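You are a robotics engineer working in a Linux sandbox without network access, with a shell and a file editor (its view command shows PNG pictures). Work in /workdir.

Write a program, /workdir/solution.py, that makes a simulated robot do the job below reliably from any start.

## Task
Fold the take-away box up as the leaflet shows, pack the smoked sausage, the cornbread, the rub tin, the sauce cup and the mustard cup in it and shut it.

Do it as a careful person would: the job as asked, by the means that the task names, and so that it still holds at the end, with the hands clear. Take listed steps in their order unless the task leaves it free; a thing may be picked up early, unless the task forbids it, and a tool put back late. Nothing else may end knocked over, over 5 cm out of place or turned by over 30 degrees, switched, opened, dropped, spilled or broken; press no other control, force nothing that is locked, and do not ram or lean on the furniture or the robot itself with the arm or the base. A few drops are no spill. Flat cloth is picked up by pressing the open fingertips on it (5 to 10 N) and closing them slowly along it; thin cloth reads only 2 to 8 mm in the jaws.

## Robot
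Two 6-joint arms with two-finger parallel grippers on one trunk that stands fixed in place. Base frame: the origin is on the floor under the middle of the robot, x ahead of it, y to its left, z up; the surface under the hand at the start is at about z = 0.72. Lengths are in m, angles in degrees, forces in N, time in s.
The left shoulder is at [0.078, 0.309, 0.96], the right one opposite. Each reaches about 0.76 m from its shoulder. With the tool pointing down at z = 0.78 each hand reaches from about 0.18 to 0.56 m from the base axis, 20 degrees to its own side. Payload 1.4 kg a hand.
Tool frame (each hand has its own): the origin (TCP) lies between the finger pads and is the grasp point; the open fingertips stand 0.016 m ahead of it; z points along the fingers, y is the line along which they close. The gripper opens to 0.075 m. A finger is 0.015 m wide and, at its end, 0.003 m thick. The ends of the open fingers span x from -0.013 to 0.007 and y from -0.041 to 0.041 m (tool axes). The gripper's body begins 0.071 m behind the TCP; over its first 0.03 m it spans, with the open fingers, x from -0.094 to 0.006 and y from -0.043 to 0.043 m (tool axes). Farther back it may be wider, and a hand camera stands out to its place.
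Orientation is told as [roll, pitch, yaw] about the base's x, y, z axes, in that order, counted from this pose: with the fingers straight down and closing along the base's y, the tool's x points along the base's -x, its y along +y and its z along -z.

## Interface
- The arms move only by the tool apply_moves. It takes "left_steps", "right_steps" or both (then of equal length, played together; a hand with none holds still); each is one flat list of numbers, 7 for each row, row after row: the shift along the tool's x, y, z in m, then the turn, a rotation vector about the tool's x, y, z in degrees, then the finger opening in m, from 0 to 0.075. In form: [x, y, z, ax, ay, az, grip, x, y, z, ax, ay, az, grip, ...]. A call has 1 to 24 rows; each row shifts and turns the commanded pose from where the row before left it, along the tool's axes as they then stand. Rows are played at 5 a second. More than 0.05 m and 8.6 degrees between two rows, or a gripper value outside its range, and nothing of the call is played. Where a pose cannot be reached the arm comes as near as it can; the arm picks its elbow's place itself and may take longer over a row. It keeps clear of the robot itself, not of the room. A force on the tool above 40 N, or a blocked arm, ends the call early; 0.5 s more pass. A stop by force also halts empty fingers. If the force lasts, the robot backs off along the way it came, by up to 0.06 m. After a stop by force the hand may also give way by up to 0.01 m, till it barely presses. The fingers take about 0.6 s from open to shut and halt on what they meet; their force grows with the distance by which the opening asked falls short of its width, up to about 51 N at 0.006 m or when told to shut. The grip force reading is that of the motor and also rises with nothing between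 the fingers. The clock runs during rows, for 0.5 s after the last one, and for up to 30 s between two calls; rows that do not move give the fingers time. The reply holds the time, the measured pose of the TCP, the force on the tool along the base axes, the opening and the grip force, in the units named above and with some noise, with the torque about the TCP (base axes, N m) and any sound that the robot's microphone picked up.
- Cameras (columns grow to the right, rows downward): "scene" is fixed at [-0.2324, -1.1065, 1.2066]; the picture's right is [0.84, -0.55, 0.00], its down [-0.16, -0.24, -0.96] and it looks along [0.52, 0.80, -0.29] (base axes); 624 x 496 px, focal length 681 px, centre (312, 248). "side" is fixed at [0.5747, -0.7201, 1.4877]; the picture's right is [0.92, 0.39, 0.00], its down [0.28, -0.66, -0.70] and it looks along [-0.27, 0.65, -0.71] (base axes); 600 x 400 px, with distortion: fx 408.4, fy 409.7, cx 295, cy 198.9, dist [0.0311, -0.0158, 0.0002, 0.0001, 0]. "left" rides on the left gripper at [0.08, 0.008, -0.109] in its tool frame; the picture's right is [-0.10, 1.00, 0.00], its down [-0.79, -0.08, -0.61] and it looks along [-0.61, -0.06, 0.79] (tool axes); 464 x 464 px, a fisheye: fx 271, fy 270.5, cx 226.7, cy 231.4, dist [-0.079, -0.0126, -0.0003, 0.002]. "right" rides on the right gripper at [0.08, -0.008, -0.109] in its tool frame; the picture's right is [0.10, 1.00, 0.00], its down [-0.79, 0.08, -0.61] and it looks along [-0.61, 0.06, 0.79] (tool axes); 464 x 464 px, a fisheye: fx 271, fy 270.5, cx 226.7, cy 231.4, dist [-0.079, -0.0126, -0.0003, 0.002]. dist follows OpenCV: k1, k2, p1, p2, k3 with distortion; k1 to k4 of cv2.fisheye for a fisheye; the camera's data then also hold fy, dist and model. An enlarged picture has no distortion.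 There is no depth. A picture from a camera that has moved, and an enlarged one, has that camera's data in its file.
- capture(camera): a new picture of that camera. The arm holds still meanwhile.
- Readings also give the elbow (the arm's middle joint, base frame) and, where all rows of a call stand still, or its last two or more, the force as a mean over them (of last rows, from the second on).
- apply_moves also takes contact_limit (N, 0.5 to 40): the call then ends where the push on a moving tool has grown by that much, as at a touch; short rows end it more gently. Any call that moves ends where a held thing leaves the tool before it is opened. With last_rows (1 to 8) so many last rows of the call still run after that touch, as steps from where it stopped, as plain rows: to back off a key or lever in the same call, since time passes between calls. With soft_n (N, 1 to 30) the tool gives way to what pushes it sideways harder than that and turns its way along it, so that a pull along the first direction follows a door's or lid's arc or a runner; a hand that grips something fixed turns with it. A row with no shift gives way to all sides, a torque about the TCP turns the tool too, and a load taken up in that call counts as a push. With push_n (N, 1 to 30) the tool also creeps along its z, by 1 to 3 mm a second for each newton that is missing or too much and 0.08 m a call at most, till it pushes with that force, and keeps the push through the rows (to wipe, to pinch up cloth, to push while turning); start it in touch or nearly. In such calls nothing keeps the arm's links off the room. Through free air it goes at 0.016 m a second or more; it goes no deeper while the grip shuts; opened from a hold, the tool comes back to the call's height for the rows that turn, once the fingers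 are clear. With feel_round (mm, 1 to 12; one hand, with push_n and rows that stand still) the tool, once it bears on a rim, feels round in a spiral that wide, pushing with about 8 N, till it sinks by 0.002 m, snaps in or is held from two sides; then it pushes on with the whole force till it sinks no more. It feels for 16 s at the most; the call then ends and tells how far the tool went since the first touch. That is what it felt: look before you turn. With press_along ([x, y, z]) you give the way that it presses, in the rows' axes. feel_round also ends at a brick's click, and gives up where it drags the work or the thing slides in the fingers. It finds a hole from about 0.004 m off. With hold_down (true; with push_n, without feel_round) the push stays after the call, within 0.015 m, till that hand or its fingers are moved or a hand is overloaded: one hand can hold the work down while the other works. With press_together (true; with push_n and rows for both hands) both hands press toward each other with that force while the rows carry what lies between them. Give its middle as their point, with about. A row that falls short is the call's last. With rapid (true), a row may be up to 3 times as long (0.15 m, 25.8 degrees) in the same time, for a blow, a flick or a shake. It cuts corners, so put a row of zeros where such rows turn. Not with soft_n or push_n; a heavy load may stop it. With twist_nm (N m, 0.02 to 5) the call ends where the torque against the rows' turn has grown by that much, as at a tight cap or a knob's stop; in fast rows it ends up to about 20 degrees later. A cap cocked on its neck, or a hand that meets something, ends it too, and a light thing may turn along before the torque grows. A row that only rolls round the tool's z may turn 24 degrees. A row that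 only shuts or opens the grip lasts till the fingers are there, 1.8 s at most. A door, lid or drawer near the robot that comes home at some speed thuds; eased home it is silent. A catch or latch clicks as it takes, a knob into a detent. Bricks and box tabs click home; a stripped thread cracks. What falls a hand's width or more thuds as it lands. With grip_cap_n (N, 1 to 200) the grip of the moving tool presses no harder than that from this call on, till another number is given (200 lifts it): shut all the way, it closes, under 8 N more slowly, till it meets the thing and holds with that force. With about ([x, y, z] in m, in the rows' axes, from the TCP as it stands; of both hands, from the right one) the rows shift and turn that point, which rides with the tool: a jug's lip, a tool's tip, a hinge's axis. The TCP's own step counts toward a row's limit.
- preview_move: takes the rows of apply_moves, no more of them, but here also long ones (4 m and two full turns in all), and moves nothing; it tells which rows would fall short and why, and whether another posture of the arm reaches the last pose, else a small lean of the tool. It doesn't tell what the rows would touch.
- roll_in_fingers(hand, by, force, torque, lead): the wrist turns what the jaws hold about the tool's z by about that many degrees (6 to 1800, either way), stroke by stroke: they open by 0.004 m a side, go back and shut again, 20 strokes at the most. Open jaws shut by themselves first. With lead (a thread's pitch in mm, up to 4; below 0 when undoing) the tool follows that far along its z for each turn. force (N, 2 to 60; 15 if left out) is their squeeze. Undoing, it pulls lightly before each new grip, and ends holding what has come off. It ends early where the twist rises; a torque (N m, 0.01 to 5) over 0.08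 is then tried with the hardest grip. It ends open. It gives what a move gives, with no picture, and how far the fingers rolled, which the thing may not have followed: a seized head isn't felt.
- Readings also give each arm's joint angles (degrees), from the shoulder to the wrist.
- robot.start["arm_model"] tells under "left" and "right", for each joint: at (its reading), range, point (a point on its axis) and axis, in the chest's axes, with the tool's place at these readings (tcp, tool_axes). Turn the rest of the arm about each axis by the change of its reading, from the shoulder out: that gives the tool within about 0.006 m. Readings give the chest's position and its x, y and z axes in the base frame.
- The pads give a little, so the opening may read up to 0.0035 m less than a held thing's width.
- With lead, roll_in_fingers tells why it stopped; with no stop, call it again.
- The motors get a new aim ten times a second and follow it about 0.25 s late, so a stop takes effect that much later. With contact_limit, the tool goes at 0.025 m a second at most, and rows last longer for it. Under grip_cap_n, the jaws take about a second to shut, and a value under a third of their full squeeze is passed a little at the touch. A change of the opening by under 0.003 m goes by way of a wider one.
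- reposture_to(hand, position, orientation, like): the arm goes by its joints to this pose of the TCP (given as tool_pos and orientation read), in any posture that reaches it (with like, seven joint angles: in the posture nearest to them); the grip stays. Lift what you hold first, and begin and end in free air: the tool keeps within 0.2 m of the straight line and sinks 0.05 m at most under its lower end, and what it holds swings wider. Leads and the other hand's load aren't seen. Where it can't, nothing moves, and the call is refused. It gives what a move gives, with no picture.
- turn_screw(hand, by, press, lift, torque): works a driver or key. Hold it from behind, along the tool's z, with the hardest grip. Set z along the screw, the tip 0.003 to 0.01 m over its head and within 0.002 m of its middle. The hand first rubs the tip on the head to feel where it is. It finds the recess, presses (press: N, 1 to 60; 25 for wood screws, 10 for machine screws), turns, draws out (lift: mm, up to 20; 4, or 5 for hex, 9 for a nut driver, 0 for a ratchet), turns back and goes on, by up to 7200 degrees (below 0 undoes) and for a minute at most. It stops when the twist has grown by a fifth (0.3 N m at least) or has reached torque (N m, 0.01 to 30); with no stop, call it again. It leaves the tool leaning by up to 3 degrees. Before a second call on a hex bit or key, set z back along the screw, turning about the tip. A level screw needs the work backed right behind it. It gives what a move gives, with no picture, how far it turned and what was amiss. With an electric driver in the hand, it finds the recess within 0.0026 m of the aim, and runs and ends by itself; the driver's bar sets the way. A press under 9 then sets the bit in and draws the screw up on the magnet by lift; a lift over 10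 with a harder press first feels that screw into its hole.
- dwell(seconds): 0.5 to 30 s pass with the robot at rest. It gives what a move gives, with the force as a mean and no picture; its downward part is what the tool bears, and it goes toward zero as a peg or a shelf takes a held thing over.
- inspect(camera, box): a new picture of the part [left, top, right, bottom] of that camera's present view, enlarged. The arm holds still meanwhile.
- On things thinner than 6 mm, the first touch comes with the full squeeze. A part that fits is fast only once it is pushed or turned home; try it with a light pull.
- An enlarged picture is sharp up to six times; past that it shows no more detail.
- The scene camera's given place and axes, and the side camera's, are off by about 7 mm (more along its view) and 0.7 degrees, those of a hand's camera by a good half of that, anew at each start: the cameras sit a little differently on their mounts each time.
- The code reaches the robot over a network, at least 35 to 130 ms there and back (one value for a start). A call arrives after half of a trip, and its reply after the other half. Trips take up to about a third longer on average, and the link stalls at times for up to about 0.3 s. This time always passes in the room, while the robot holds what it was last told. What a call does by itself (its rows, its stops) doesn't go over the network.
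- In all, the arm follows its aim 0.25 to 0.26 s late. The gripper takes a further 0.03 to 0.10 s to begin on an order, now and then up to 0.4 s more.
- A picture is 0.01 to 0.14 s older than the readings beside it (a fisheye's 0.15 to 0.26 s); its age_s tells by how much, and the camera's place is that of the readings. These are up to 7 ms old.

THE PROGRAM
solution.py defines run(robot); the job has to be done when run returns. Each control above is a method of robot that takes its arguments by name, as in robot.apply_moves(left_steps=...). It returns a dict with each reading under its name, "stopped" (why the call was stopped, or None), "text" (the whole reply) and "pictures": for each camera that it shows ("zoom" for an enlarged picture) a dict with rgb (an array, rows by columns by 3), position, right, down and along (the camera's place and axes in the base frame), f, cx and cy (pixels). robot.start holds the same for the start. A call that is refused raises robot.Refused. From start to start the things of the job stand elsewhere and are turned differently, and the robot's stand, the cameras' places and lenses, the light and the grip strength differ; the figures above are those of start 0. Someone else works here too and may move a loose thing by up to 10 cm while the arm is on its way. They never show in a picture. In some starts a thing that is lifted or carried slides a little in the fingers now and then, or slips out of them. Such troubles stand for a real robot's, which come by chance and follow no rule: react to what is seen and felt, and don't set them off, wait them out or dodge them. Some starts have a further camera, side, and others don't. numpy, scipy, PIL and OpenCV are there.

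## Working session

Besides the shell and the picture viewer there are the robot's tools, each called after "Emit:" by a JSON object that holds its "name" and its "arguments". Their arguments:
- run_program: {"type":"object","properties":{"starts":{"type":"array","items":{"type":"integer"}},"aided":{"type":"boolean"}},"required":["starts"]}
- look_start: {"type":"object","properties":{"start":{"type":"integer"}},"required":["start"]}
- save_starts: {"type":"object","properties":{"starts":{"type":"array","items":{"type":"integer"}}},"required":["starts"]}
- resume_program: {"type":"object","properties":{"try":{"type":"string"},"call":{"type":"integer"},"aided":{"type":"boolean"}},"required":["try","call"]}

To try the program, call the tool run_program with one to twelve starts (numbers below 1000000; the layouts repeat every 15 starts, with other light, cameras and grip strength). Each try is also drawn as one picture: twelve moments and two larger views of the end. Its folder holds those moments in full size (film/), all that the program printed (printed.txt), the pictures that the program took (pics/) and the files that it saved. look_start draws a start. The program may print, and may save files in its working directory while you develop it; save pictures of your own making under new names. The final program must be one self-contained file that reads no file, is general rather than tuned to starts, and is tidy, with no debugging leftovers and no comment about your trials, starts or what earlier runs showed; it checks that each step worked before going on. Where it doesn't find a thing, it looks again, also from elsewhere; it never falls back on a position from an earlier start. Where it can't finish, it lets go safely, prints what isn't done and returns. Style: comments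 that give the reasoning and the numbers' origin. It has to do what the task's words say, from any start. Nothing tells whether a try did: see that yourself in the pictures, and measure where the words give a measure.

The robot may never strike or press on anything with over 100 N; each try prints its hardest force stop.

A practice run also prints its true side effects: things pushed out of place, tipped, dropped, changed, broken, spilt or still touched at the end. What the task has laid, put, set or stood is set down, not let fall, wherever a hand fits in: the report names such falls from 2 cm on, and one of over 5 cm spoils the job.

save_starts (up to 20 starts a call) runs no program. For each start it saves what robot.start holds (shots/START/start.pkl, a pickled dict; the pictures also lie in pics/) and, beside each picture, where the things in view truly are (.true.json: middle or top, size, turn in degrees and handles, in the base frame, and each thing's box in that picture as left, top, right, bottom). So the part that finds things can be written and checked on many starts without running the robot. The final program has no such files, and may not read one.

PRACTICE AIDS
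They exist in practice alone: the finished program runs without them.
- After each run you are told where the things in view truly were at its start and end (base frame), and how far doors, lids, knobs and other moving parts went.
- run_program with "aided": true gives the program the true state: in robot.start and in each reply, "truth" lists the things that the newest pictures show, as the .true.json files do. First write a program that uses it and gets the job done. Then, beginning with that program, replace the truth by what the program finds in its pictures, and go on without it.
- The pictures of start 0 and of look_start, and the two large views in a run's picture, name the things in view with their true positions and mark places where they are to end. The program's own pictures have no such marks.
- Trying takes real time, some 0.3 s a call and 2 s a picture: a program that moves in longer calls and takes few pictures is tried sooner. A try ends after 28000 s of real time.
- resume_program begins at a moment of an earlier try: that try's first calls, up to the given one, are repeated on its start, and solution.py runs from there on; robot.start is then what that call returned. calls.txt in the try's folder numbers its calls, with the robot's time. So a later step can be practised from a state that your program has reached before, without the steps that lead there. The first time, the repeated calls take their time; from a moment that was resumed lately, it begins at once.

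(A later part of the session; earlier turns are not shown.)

View /workdir/tmp/a.png

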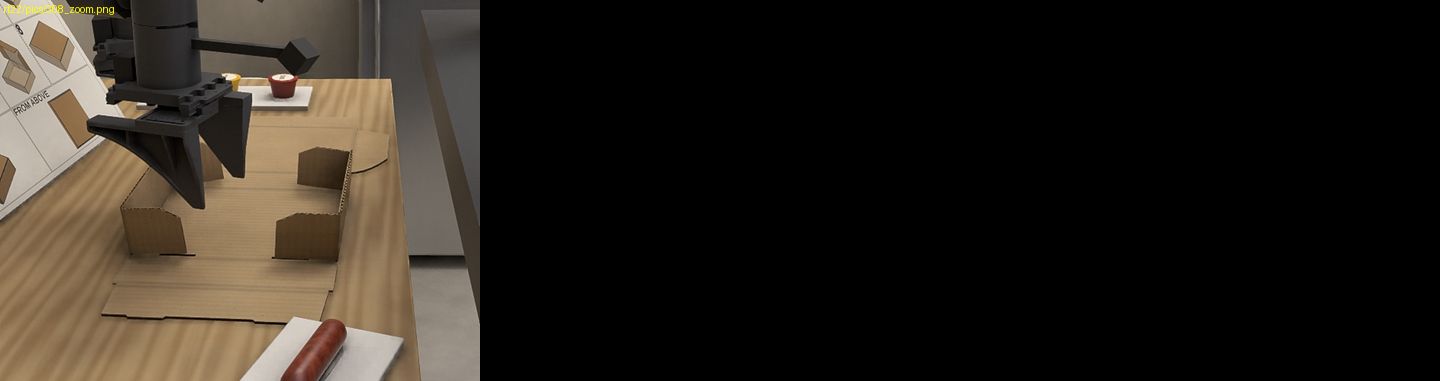

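```bash
cd /workdir; ls; wc -l src/*; cat mk.sh; cat t14.py
```

```text
e5.py
last.sh
mk.sh
mont.py
off.py
offl.py
old
pics
place.py
runs
shots
show_truth.py
solution.py
src
start0
t1.py
t10.py
t11.py
t12.py
t13.py
t14.py
t15.py
t2.py
t3.py
t4.py
t5.py
t6.py
t7.py
t8.py
t9.py
tmp
  177 src/arm.py
   40 src/box.py
  107 src/cam.py
   82 src/dev.py
  556 src/job.py
   96 src/kin.py
  147 src/late.py
  144 src/plan.py
  176 src/see.py
 1525 total
#!/bin/bash
# usage: [R=NNN:mark] ./mk.sh test.py
cd /workdir; cat src/kin.py src/arm.py src/box.py src/plan.py src/cam.py src/see.py src/job.py src/late.py src/dev.py "$@" > solution.py
if [ -n "$R" ]; then d=$(ls -d runs/${R%%:*}*|head -1); f=/workdir/$d/mark_${R##*:}.pkl; echo "RESUME='$f'" >> solution.py; echo $d $(grep "MARK ${R##*:} " $d/log.txt); else echo "RESUME=None" >> solution.py; fi
def go(job,what,best):
    log('PLAN',what,'%.2f'%best[0],[(p.arm.side[0],float(round(p.cost,2))) for p in best[1:]])
    if best[0]>30: raise Trouble('no plan '+what)
    return best[1:]
def safe(job,f):
    try: f()
    except Trouble as e:
        log('TROUBLE',e)
        if 'no plan' in str(e): raise
        job.recover(); job.sight.loosen(.01,3); job.measure(job.rig.right,'floor'); job.measure(job.rig.left,'floor')
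def up(job,name,least=11):
    for i in range(5):
        if job.angles[name]+(job.angles['top'] if name=='inner' else 0)>least: return
        if i<4: safe(job,lambda:(p:=go(job,'pinch '+name,job.plan_pinch(name))[0],job.bring(p),job.look(p.arm),job.pinch_up(name,p)))
    raise Trouble('no lift '+name)
def main(robot):
    job,rig,L,R=begin(robot); st=job.__dict__.get('stage',0)
    def crease(name,end,least):
        plan=None
        for i in range(9):
            if job.angles[name]>least: return
            if plan is None:
                plan,=go(job,'pinch '+name,job.plan_pinch(name)); job.bring(plan); job.look(plan.arm)
            try: job.pinch_up(name,plan) if job.angles[name]<11 else job.crimp(name,plan,end)
            except Trouble as e:
                log('TROUBLE',e); plan=None; job.recover(); job.sight.loosen(.01,3); job.measure(job.rig.right,'floor'); job.measure(job.rig.left,'floor')
        raise Trouble('no fold '+name)
    def drag(goal): job.drag(*go(job,'drag',job.plan_drag(goal)),goal)
    def ear(n):
        for i in range(2):
            if job.angles[n]<60: safe(job,lambda:job.fold_ear(n,*go(job,n,job.plan_ear(n))))
    def front():
        up(job,'inner',8); mark(job,'in'); job.roll_front(*go(job,'front',job.plan_front()))
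    steps=[lambda:crease('side+',165,90),lambda:drag(pose([.385,job.B[1,3],.72],RZ(180))),lambda:crease('side-',165,90)]+[lambda n=n:ear(n) for n in ('front ear+','front ear-','back ear+','back ear-')]
    steps+=[lambda:0,lambda:0,lambda:crease('flap',162,90),lambda:crease('wing+',158,85),lambda:crease('wing-',158,85)]
    def pack(n):
        rig.run(); snap(job,(0,0,0),.3); T=rig.robot.truth
        job.__dict__.setdefault('goods',{}); D=job.B@inv(true_B(job)); at=lambda n:apply(D,T[n]['centre'])
        for k,g in GOODS.items():
            if k not in job.goods: job.goods[k]=(pose(at(k),RZ(T[k]['yaw'])),np.array([g[2],g[0],g[1]])/2)
        job.pack(n,*go(job,n,job.plan_pack(n,at(n)[:2],T[n]['yaw'])))
    steps+=[lambda:job.raise_lid(*go(job,'raise',job.plan_raise())),lambda:job.swing_lid((75,45),*go(job,'swing',job.plan_swing((75,45),True)))]
    steps+=[lambda:job.swing_lid((90,90),*go(job,'shut',job.plan_swing((90,90),False)))]
    for i in range(st,len(steps)):
        steps[i]()
        if i in (7,11,13,18,19): snap(job,half=.2)
        job.stage=i+1; mark(job,'s%d'%(i+1))
```

```bash
cd /workdir; cat src/box.py src/plan.py
```

```text
# ---------------------------------------------------------------- the box

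# Box frame: origin on the table under the floor's middle, y toward the lid, x across. Panels are given as they
# lie in the flat blank: parent, a point on the crease, the way the panel extends from it, and its outline.
CARD = 0.003
PANELS = {'floor': (None, None, None, [(-.1015, -.089), (.1015, -.089), (.1015, .089), (-.1015, .089)])}
for name, parent, y0, y1, w0, w1 in (('front', 'floor', -.089, -.142, .102, .102), ('top', 'front', -.142, -.149, .0985, .0985),
                                     ('inner', 'top', -.149, -.1997, .0985, .096), ('back', 'floor', .089, .142, .102, .102),
                                     ('lid', 'back', .142, .310, .097, .097), ('flap', 'lid', .310, .356, .095, .082)):
    PANELS[name] = (parent, (0, y0), (0, np.sign(y0)), [(-w0, y0), (w0, y0), (w1, y1), (-w1, y1)])
for x, tag in ((1, '+'), (-1, '-')):
    PANELS['side' + tag] = ('floor', (.1015 * x, 0), (x, 0), np.multiply([(.1015, -.0857), (.1545, -.0857), (.1545, .0857), (.1015, .0857)], (x, 1)))
    for y, end in ((-1, 'front ear'), (1, 'back ear')):
        PANELS[end + tag] = ('side' + tag, (.129 * x, .0857 * y), (0, y),
                             np.multiply([(.105, .0857), (.153, .0857), (.153, .126), (.141, .1455), (.105, .1455)], (x, y)))
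    PANELS['wing' + tag] = ('lid', (.097 * x, .242), (x, 0), np.multiply(
        [(.097, .149), (.108, .152), (.122, .164), (.134, .18), (.142, .198), (.142, .286), (.097, .304)], (x, 1)))


def unfold(angles):
    """For each panel, the transform from its place in the flat blank to its place at these crease angles (degrees)."""
    T = {'floor': np.eye(4)}
    for name, (parent, point, out, _) in PANELS.items():
        if parent:
            p = np.array([*point, CARD / 2])
            R = rv(rad(angles.get(name, 0)) * np.array([out[1], -out[0], 0.0]))
            T[name] = T[parent] @ pose(p - R @ p, R)
    return T


def slabs(B, angles, without=()):
    """The panels as (pose, half size) of cuboids in the base frame."""
    out = []
    for name, T in unfold(angles).items():
        if name not in without:
            low, high = np.min(PANELS[name][3], 0), np.max(PANELS[name][3], 0)
            out.append((B @ T @ pose([*(low + high) / 2, CARD / 2]), np.array([*(high - low) / 2, CARD / 2])))
    return out


# ---------------------------------------------------------------- choosing postures

# The arm as balls: link (see frames), centre, radius, and which finger the ball rides on.
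BALLS = np.array(
    [[4, x, f * y, z, r, f] for x, y, z, r in ((0, .002, .011, .005), (-.002, .003, .001, .007), (0, .005, -.01, .007), (-.014, .005, -.011, .007),
                                              (0, .006, -.023, .008), (-.025, .006, -.023, .008),
                                              (-.003, .01, -.04, .011), (-.045, .01, -.04, .011), (-.007, .013, -.055, .014),
                                              (-.045, .013, -.057, .014), (-.082, .013, -.056, .014)) for f in (1, -1)]
    + [[4, x, y, -.081, .018, 0] for x in (-.08, -.044, -.008) for y in (-.043, 0, .043)]
    + [[4, .088, 0, -.115, .018, 0], [4, .055, 0, -.11, .009, 0], [4, .025, 0, -.11, .01, 0],
       [3, 0, 0, .045, .032, 0], [3, 0, 0, 0, .03, 0], [2, -.035, 0, .068, .03, 0], [2, -.068, 0, .068, .034, 0], [2, 0, 0, 0, .046, 0],
       [1, 0, 0, .19, .031, 0], [1, 0, 0, .13, .034, 0], [1, -.012, 0, .07, .042, 0], [1, 0, 0, 0, .052, 0]])
RADII = BALLS[:, 4]
FINGERTIPS = 4
TABLE = 0.72
TRUNK = (pose([0, 0, 0.835]), np.array([0.162, 0.45, 0.035]))


def balls(q, s, width):
    F = np.stack(frames(q, s), -3)[..., BALLS[:, 0].astype(int), :, :]
    return apply(F, BALLS[:, 1:4] + np.multiply.outer(np.multiply.outer(width, BALLS[:, 5]), [0, 0.5, 0]))


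def gaps(C, cuboids):
    """Each ball's distance from the nearest of the cuboids."""
    best = np.full(C.shape[:-1], 1.0)
    for T, half in cuboids:
        d = np.abs((C - T[:3, 3]) @ T[:3, :3]) - half
        best = np.minimum(best, norm(np.maximum(d, 0)) + np.minimum(d.max(-1), 0))
    return best - RADII


def body_gap(C):
    column = norm(np.stack([C[..., 0] - 0.06, np.abs(C[..., 1]) - 0.3, np.maximum(C[..., 2] - 0.99, 0)], -1)) - 0.07 - RADII
    return np.minimum(gaps(C, [TRUNK]), column)[..., :-4].min(-1)


def arm_gap(C, D):
    C, D = np.float32(C), np.float32(D)
    d2 = (C * C).sum(-1)[..., :, None] + (D * D).sum(-1)[..., None, :] - 2 * C @ np.swapaxes(D, -1, -2)
    return (np.sqrt(np.maximum(d2, 0)) - np.float32(RADII[:, None] + RADII)).min((-1, -2))


def short(gap, least, ample):
    """Cost of a clearance: nothing when ample, 1 at the least that will do, steeply more below."""
    u = np.maximum((ample - gap) / (ample - least), 0)
    return u * u + 20 * np.maximum(u - 1, 0)


def attitudes(leans=(0, 12, 24, 36, 48), step=15):
    """Tool orientations: every spin about the fingers, leaning by these angles from straight down toward every side."""
    tilts = [rv(rad(lean) * np.array([np.cos(a), np.sin(a), 0])) for lean in leans
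             for a in np.linspace(0, 2 * np.pi, min(16, 1 + int(lean * 0.6)), endpoint=False)]
    return (np.array(tilts)[:, None] @ RZ(np.arange(0, 360, step)) @ DOWN).reshape(-1, 3, 3)


def tip_at(p, R, at=TIP):
    return pose(p - mul(R, at), R)


class Plan:
    """One arm's way through some poses T (box frame), with the arm's balls C at each, and its cost."""

    def __init__(self, arm, T, q, C, cost, index, grip):
        self.arm, self.T, self.q, self.C, self.cost, self.index, self.grip = arm, T, q, C, cost, index, grip


def options(arm, T, width, cost=0.0, card=(), fixed=(), keep=40, frame=np.eye(4), pushes=None):
    """The best of the candidate ways T (way, step, 4, 4) for this arm. card holds the box's slabs at each step; the
    fingertips may touch those, and the table. fixed are things to keep well clear of."""
    q, room = ik(T, arm.s)
    room = room.min(1)
    index = np.flatnonzero((room > rad(2.5)) & (np.abs(np.diff(q, axis=1)).max((1, 2), initial=0) < 1.2))
    q = q[index]
    C = balls(q, arm.s, width)
    cost = np.broadcast_to(cost, len(T))[index] + short(room[index], rad(3), rad(14)) + short(body_gap(C).min(1), 0.018, 0.04)
    cost += short((C[..., 2] - RADII - TABLE)[..., FINGERTIPS:].min((1, 2)), 0.003, 0.01)
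    cost += short(gaps(C, fixed).min((1, 2)), 0.008, 0.03)
    if len(card):
        near = np.min([gaps(C[:, i], cuboids) for i, cuboids in enumerate(card)], 0)
        cost += short(near[:, FINGERTIPS:FINGERTIPS + 4].min(1), -0.003, 0.004) + short(near[:, FINGERTIPS + 4:FINGERTIPS + 12].min(1), 0.002, 0.012)
        cost += short(near[:, FINGERTIPS + 12:].min(1), 0.008, 0.025)
    plans = [Plan(arm, inv(frame) @ T[index[i]], q[i], C[i], cost[i], index[i], np.ravel(width)[0]) for i in np.argsort(cost)[:keep]]
    for plan in plans if pushes is not None else ():
        # Under a push the commanded arm lies beyond the real one. The robot keeps that one clear of itself too, and
        # calls the arm blocked when a joint is 10 degrees short of its command, or the tool 0.11 m.
        forces = np.broadcast_to(pushes, T.shape[:2] + (3,))[plan.index]
        bends = np.array([arm.bend(q, force, TIP) for q, force in zip(plan.q, forces)])
        driven = balls(plan.q + bends, arm.s, width)
        plan.C = np.r_[plan.C, driven]
        plan.cost += short(body_gap(driven).min(), 0.012, 0.03) + short(10 - np.degrees(np.abs(bends).max()), 0.7, 2.5)
        plan.cost += short(0.11 - norm(driven[:, 0] - plan.C[:len(driven), 0]).max(), 0.005, 0.025)
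    return plans


def effort(plan):
    """A slight cost for getting there, so that an arm doesn't swing round for nothing."""
    return 0.12 * np.abs(plan.q[0] - plan.arm.qd).max()


def alone(plans):
    return min(((plan.cost + effort(plan), plan) for plan in plans), key=lambda best: best[0], default=(np.inf,))


def pair(first, second):
    """The cost, and the plan of the first list and the one of the second, whose arm stands still, that go best together."""
    best = (np.inf,)
    if first and second:
        D = np.array([b.C[-3::2] for b in second])
        costs = np.array([b.cost + effort(b) for b in second])
        for a in sorted(first, key=lambda plan: plan.cost):
            hope = np.flatnonzero(a.cost + effort(a) + costs < best[0])
            # The last pose is mostly the nearest, so it sorts out most pairs at little cost.
            for C, keep in ((a.C[-1:], 10), (a.C, 1)):
                total = a.cost + effort(a) + costs[hope] + short(arm_gap(C[:, None, None], D[hope]).min((0, 2)), 0.02, 0.05)
                hope = hope[np.argsort(total)[:keep]]
            if len(hope) and total.min() < best[0]:
                best = (total.min(), a, second[hope[0]])
    return best


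def route(arm, goal, cuboids, others, margin=0.015):
    """Joint angles to swing through to the goal, clear of the cuboids, the table and the other arm's balls; else None."""
    start = arm.qd

    def slack(q):
        C = balls(q, arm.s, arm.grip)
        return np.minimum.reduce([gaps(C, cuboids).min(-1) - margin, (C[..., 2] - RADII).min(-1) - TABLE - 0.02,
                                  body_gap(C) - 0.025, arm_gap(C, others) - 0.025])

    need = min(0, slack(np.array([start, goal])).min() - 0.002)
    t = np.linspace(0, 1, 22)[:, None]
    if slack(start + t * (goal - start)).min() >= need:
        return [goal]
    rng = np.random.default_rng(0)
    for spread in (0.15, 0.3, 0.55):
        via = start + rng.uniform(0.1, 0.9, (150, 1)) * (goal - start) + rng.normal(size=(150, 6)) * spread * [1, 0.7, 0.7, 1, 1, 1.5]
        via = np.clip(via, LIMITS[0] + 0.1, LIMITS[1] - 0.1)
        via = via[(slack(via) > 0) & (ik(fk(via, arm.s), arm.s)[1] > 0.05) & (np.abs(via[:, 4] - np.pi / 2) < 1.2)]
        for v in sorted(via, key=lambda v: norm(v - start) + norm(v - goal))[:50]:
            if slack(np.r_[start + t * (v - start), v + t * (goal - v)]).min() >= need:
                return [v, goal]
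```

```bash
cd /workdir; sed -n 1,300p src/job.py
```

```text
# ---------------------------------------------------------------- getting about and looking

ATTITUDES = attitudes()
LEAN = np.degrees(np.arccos(np.clip(-ATTITUDES[:, 2, 2], -1, 1)))
NEAR, FAR = (0.007, 0.004, 0.002), (0.02, 0.012, 0.007, 0.004, 0.002)


class Bench:
    """The two arms, and what is known of the box and the things round it."""

    def __init__(self, robot):
        self.rig = Rig(robot)
        self.sight = Sight(self.rig.arms)
        self.B = np.eye(4)
        self.angles = {name: 0.0 for name in PANELS if name != 'floor'}
        self.fixed, self.bare = [], None

    def card(self, without=(), **angles):
        return slabs(self.B, {**self.angles, **angles}, without)

    def hinge(self, name, **angles):
        """Frame of a crease: origin on it, x along the parent panel outward, z the parent's inner normal, y along it."""
        parent, point, out, _ = PANELS[name]
        return self.B @ unfold({**self.angles, **angles})[parent] @ pose([*point, CARD / 2], turn(2, np.arctan2(out[1], out[0])))

    def inland(self, p):
        """How far inside the bare table these points lie."""
        cells = np.clip(np.rint((p[..., :2] - GRID[0, 0, :2]) / CELL).astype(int), 0, np.array(self.bare.shape) - 1)
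        return self.bare[cells[..., 0], cells[..., 1]]

    def home(self, arm):
        return ik(pose([0.3, -0.36 * arm.s, 0.95], DOWN), arm.s)[0]

    def travel(self, arm, goal, grip=None, margin=0.015):
        other = self.rig.other(arm)
        way = route(arm, goal, self.card() + self.fixed, balls(other.qd, other.s, other.grip), margin)
        if way is None:
            raise Trouble('no free way for the %s arm' % arm.side)
        for q in way:
            arm.swing(q, grip=grip)
        self.rig.run()

    def bring(self, *plans):
        """Takes the arms to the first poses of their plans; an arm without one makes way if it has to."""
        rig = self.rig
        rig.run()
        things = self.card() + self.fixed
        now = {arm: balls(arm.qd, arm.s, arm.grip) for arm in rig.arms}
        goal, grips = {plan.arm: plan.q[0] for plan in plans}, {plan.arm: plan.grip for plan in plans}
        for arm in rig.arms:
            if arm not in goal and arm_gap(now[arm], plans[0].C).min() < 0.05:
                goal[arm] = self.home(arm)
        for order in ([*goal], [*goal][::-1]):
            where, ways = dict(now), []
            for arm in order:
                there = balls(goal[arm], arm.s, grips.get(arm, arm.grip))
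                ways.append(route(arm, goal[arm], things, where[rig.other(arm)]) if arm_gap(there, where[rig.other(arm)]) > 0.01 else None)
                where[arm] = there
                if ways[-1] is None:
                    break
            else:
                for arm, way in zip(order, ways):
                    for q in way:
                        arm.swing(q, grip=grips.get(arm))
                    rig.run()
                return
        for arm in sorted(rig.arms, key=lambda arm: -arm.aim[2, 3]):
            self.travel(arm, self.home(arm))
        for plan in plans:
            self.travel(plan.arm, plan.q[0], plan.grip)

    def recover(self):
        """After a step that went wrong: both hands let go and rise, and their commands are set anew."""
        rig = self.rig
        for arm in rig.arms:
            arm.rows, arm.qd, arm.push = [], arm.q, np.zeros(3)
            arm.stay(2, grip=max(arm.width, min(arm.width + 0.02, OPEN)) if arm.squeeze > 3 and arm.width > 0.001 else arm.width)
            T = arm.T
            rises = [pose(h * UP + d * unit([0.06, -0.3 * arm.s, T[2, 3]] - T[:3, 3])) @ T for h in (max(0.85 - T[2, 3], 0.01), 0.05) for d in (0, 0.03, 0.07)]
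            arm.line(next((U for U in rises if ik(U, arm.s)[1] > 0.03), T), v=0.1)
        try:
            rig.run(grip_cap_n=200)
        except Trouble:
            pass
        for arm in rig.arms:
            rig.sync(arm, [pose(h * UP) @ arm.T for h in (0.005, 0.02, 0.04)] + [fk(self.home(arm), arm.s)])

    def shot(self, arm):
        self.rig.rest()
        picture = self.rig.call('capture', camera=arm.side)['pictures'][arm.side]
        return arm, arm.qs, picture

    def believe(self, x, P):
        self.sight.x, self.sight.P, self.B = x, P, box_pose(x[12:])
        for arm in self.rig.arms:
            off = x[self.sight.joints(arm)]
            arm.qd, arm.off = arm.qd + off - arm.off, off

    def known(self):
        """The panels whose place follows from the floor's: those still flat, and the locked front wall."""
        places = unfold(self.angles)
        return [name for name in PANELS if places[name][2, 2] > 0.9999 and abs(places[name][2, 3]) < 1e-3]

    def use(self, shot, least=18):
        """Refines the state with a picture, if the box shows in it about where it is expected."""
        fits = []
        for reaches in (NEAR, FAR, (0.04, 0.028) + FAR):
            fits.append(self.sight.weigh(*shot, self.angles, self.known(), reaches))
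            if fits[-1][0] >= least and fits[-1][1] > 0.8:
                break
        count, share, x, P = max(fits, key=lambda fit: fit[0] * (1.1 if fit is fits[0] else 1))
        self.looked(shot, count, share, x)
        if count >= least and share > 0.6:
            self.believe(x, P)
            return True
        return False

    def look(self, arm):
        self.sight.loosen(0.002, 0.6)
        shot = self.shot(arm)
        return shot if self.use(shot) else None

    def lookout(self, arm, inward, height=1.05):
        """A pose high over the table, turned that many degrees toward the other arm."""
        R = RZ(inward * arm.s)
        return pose(np.array([0.06, -0.3 * arm.s, height]) + 0.3 * R[:, 0], R @ RY(-12) @ DOWN)

    def survey(self):
        """Finds the cameras' mounts, the blank, the joints' offsets and what else stands on the table."""
        rig, sight = self.rig, self.sight
        shots = [(arm, arm.qs, rig.robot.start['pictures'][arm.side]) for arm in rig.arms]
        rig.sync(rig.left, [self.lookout(rig.left, a, h) for h in (1.05, 1.0) for a in (-28, -10, 10)])
        rig.sync(rig.right, [self.lookout(rig.right, a, h) for h in (1.05, 1.0) for a in (-28, -10, 10)])
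        for rounds in (((-28, 38), (38, -28)), ((0, 12), (-50, 55))):
            for turns in rounds:
                for arm, inward in zip(rig.arms, turns):
                    arm.swing(ik(self.lookout(arm, inward), arm.s)[0])
                shots += [self.shot(arm) for arm in rig.arms]
            for arm in rig.arms:
                mounts = [find_mount(picture, arm.s, arm.width) for by, _, picture in shots if by is arm]
                sight.mounts[arm.s] = max(mounts, key=lambda mount: mount[1])[0]
            guesses = [(shot, np.r_[sight.x[:12], place]) for shot in shots[2:] for place in spot_blank(View(shot[2], sight.camera(*shot[:2])))]
            fits = [sight.weigh(*shot, {}, list(PANELS), FAR, x) + (shot,) for shot, x in guesses]
            count, share, x, P, first = max(fits, key=lambda fit: fit[0] * fit[1] ** 2)
            if count > 70 and share > 0.75:
                break
        else:
            raise Trouble('the blank is not to be seen')
        self.believe(x, P)
        left = [shot for shot in shots[::-1] if shot is not first]
        for least in (70, 25):
            left = [shot for shot in left if not self.use(shot, least)]
        self.views = [View(picture, sight.camera(arm, qs)) for arm, qs, picture in shots]
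        self.fixed, self.bare = map_table(self.views)


# ---------------------------------------------------------------- folding

CREASE = 0.0233
REACH = {'side': 0.053, 'top': 0.061, 'inner': 0.0507, 'wing': 0.045, 'flap': 0.046}
LENGTH = {'side': 0.171, 'wing': 0.155, 'flap': 0.19}
NOTHING = (np.inf,)
PIN = 12


def bearing(T):
    """The way for a tilted hand to press on the table: partly along its fingers, which spares the soft wrist."""
    return unit(0.38 * T[..., :3, 2] - 0.62 * UP)


class Folder(Bench):
    def holds(self, arm, spots, card, widths=(OPEN,)):
        """Ways to pin the flat card with the fingertips."""
        R = (self.B[:3, :3] @ RZ(np.arange(0, 360, 15))[:, None] @ RY([0, 15, -15, 30, -30, 45, -45]) @ DOWN).reshape(-1, 3, 3)
        p = apply(self.B, [[[*spot, h] for h in (0.085, CARD)] for spot in spots])
        T = tip_at(p[:, None], R[None, :, None]).reshape(-1, 2, 4, 4)
        cost = np.tile(0.5 * (1 - R[:, 2, 2] ** 2), len(spots)) + np.repeat(short(self.inland(p[:, 1]), 0.04, 0.055), len(R))
        return [plan for width in widths for plan in
                options(arm, T, width, cost + 3 * (OPEN - width), [[], card], self.fixed, 700, self.B, [0 * UP, -PIN * UP])]

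    def press(self, plan):
        self.look(plan.arm)
        T = self.B @ plan.T[1]
        plan.arm.line(pose(0.01 * UP) @ T).line(T, v=0.04).stay(2, push=-3 * UP, at=TIP).stay(3, push=-PIN * UP)

    def check_pinned(self, arm):
        if apply(arm.T, TIP)[2] > TABLE + 0.012 or arm.force[2] < 0.4 * -arm.push[2]:
            raise Trouble('the %s hand does not pin the card' % arm.side)

    def lift(self, plan):
        plan.arm.stay(2, push=np.zeros(3)).line(self.B @ plan.T[0])
        self.rig.run()

    def plan_pinch(self, name, roll=36):
        H, r = self.hinge(name), REACH[name.rstrip('+-')]
        # The inner fingertip's place and the jaws' opening: over the panel, down, rolled, and at the end of the fold.
        inside, widths = r + 0.007 - OPEN, np.array([OPEN, OPEN, 0.05, 0.015])
        ways, costs = [], []
        for along in (0, -0.03, 0.03):
            bare = short(self.inland(apply(H, [inside + OPEN, along, 0])), 0.002, 0.012)
            spots = apply(H, [[inside, along, 0.07], [inside, along, 0], *([[0, along, 0]] * 2 if name == 'inner' else [[inside, along, 0], [-r, along, 0]])])
            for lean in (0, -12, 12, -24, 24, -36, 36):
                for side in (1, -1):
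                    R = H[:3, :3] @ RY([0, 0, -roll, -roll]) @ RX(lean) @ RZ(90 * side) @ DOWN
                    ways.append(tip_at(spots, R, TIP + np.outer(widths, [0, side / 2, 0])))
                    costs.append((lean / 30) ** 2 + abs(along) * 5 + bare)
        ways = np.array(ways)
        pushes = bearing(ways) * np.array([0, 15, 15, 16])[:, None]
        return alone([p for arm in self.rig.arms for p in options(arm, ways, widths, np.array(costs), [self.card([name, 'top', 'front'])] * 4, self.fixed, 8, self.B, pushes)])

    def pinch_up(self, name, plan, roll=36):
        """Lifts a flat panel with one hand: one fingertip pins the card inside the crease, the other squeezes
        the panel's cut edge and takes it along as the hand rolls."""
        arm, side = plan.arm, 1 - 2 * (plan.index % 2)
        H, T, inner = self.hinge(name), self.B @ plan.T[1], TIP + [0, side * OPEN / 2, 0]
        arm.line(pose(0.02 * UP) @ T)
        self.rig.settle(arm)
        arm.line(tip_at(apply(T, inner), rv(rad(2.3) * H[:3, 1]) @ T[:3, :3], inner), v=0.04)
        reach = REACH[name.rstrip('+-')]
        at = TIP + [0, side * (reach + 0.005) / 2, 0]
        arm.stay(3, push=-7 * UP, at=TIP + 0.3 * (at - TIP))
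        self.rig.run(grip_cap_n=13)
        arm.stay(1, grip=reach + 0.005)
        self.rig.run()
        self.note('closed', arm)
        # From here on the aim is where the hand has got to, so that only the planned push bears on the card.
        spot, R = apply(arm.T, at), arm.T[:3, :3]
        arm.line(tip_at(spot, R, at), n=3, push=-14 * UP, at=TIP + 0.5 * (at - TIP))
        self.rig.run()
        arm.stay(1, grip=reach - 0.008)
        self.rig.run()
        self.note('shut', arm)
        for a in np.r_[1.5, 3, 4.5, 6, np.linspace(6, roll, 9)[1:]]:
            T = tip_at(spot, rv(-rad(a) * H[:3, 1]) @ R, at)
            arm.line(T, n=1, push=14 * bearing(T), at=TIP + min(0.5 + a / 12, 1) * (at - TIP))
        self.rig.run()
        self.note('rolled', arm)
        held = arm.squeeze > 3
        if held:
            self.rig.call('dwell', seconds=3)
        arm.grip = OPEN
        arm.stay(2, push=np.zeros(3)).shift(0.015 * UP + 0.008 * H[:3, 0])
        self.rig.run(grip_cap_n=200)
        arm.line(self.B @ plan.T[0])
        self.measure(arm, name)

    def crimp(self, name, plan, end, roll=36):
        """Folds a panel whose edge is off the table farther, with one hand: the inner fingertip pins the card, the outer
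        finger carries the edge up as the hand rolls, and once the edge can slide on it the jaws close over the panel."""
        arm, side, r, first = plan.arm, 1 - 2 * (plan.index % 2), REACH[name.rstrip('+-')], self.angles[name]
        H = self.hinge(name)
        level = inv(H) @ self.B @ plan.T[1]
        along = apply(level, TIP)[1]
        placed = min(OPEN - 0.007 - r * np.cos(rad(first)), r + 0.004)
        d = placed - 0.005
        inner = lambda w: TIP + [0, side * w / 2, 0]
        height = lambda rho: CARD / 2 + 0.003 * np.sin(rad(max(rho, 0)))

        def width(bend, rho):
            """The opening at which the outer finger bears on the panel: with its face on the edge, later its tip on the face."""
            a, z, rho = rad(bend - rho), height(rho), rad(rho)
            if a < np.pi / 2:
                return r * np.cos(a) + CARD / 2 * np.sin(a) + d * np.cos(rho) - z * np.sin(rho)
            return (CARD / 2 + d * np.sin(a + rho) + z * np.cos(a + rho)) / np.sin(a)

        def at(w, rho, h=0.0, d=d):
            return H @ tip_at(np.array([-d, along, height(rho) + h]), RY(-rho) @ level[:3, :3], inner(w))

        rhos = np.r_[-1, 1, np.linspace(4, roll, 8)]
        bends = rhos + np.degrees(np.arcsin(np.minimum(np.sin(rad(first)) + (d * np.sin(rad(rhos)) - 0.002) / r, np.sin(rad(max(first, 65))))))
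        widths = [width(*pair) for pair in zip(bends, rhos)]
        arm.line(at(OPEN, -1, max(r * np.sin(rad(first)), 0.012) + 0.008, placed), grip=OPEN).line(at(OPEN, -1, 0.012, placed))
        if first < 30:
            self.rig.settle(arm)
        arm.line(at(OPEN, -1, 0, placed), v=0.05, push=-2 * UP, at=inner(OPEN))
        # The jaws close on the edge before the pin presses, for its friction would hold them open.
        arm.grip = widths[0] - 0.002
        arm.line(at(arm.grip, -1, 0, placed), n=3).line(at(widths[0], -1), n=3, push=-15 * UP - 2 * H[:3, 0], at=inner(widths[0]))
        self.rig.run(grip_cap_n=12)
        self.note('pinned d%.0f w%.0f' % (d * 1e3, widths[0] * 1e3), arm)
        arm.grip = widths[-1] - 0.008
        for w, rho in zip(widths[1:], rhos[1:]):
            arm.line(at(w, rho), n=1, at=inner(w), push=15 * bearing(at(w, rho)) - H[:3, 0])
        self.rig.run()
        self.note('rolled to %.0f w%.0f' % (bends[-1], widths[-1] * 1e3), arm)
        if bends[-1] > roll + 54:
            # As far as the edge stays clear of the inner finger and the outer tip keeps a lever of 15 mm.
            A = rad(np.arange(roll + 90, end + 1))
            clear = d + (r * np.sin(A) - height(roll)) * np.tan(rad(roll)) + r * np.cos(A) > 0.001
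            top = np.degrees(A[clear & (d * np.sin(rad(roll)) / np.sin(A - rad(roll)) > 0.012)].max(initial=A[0]))
            last = width(top, roll)
            for w in np.linspace(arm.grip, last, max(2, int((arm.grip - last) / 0.004) + 1))[1:]:
                arm.line(at(w, roll), n=1, grip=w, at=inner(w), push=16 * bearing(at(w, roll)))
            self.rig.run(grip_cap_n=25)
            self.note('closed to %.0f w%.0f' % (top, last * 1e3), arm)
            if top > end - 15:
                self.rig.call('dwell', seconds=5)
                self.note('held', arm)
```

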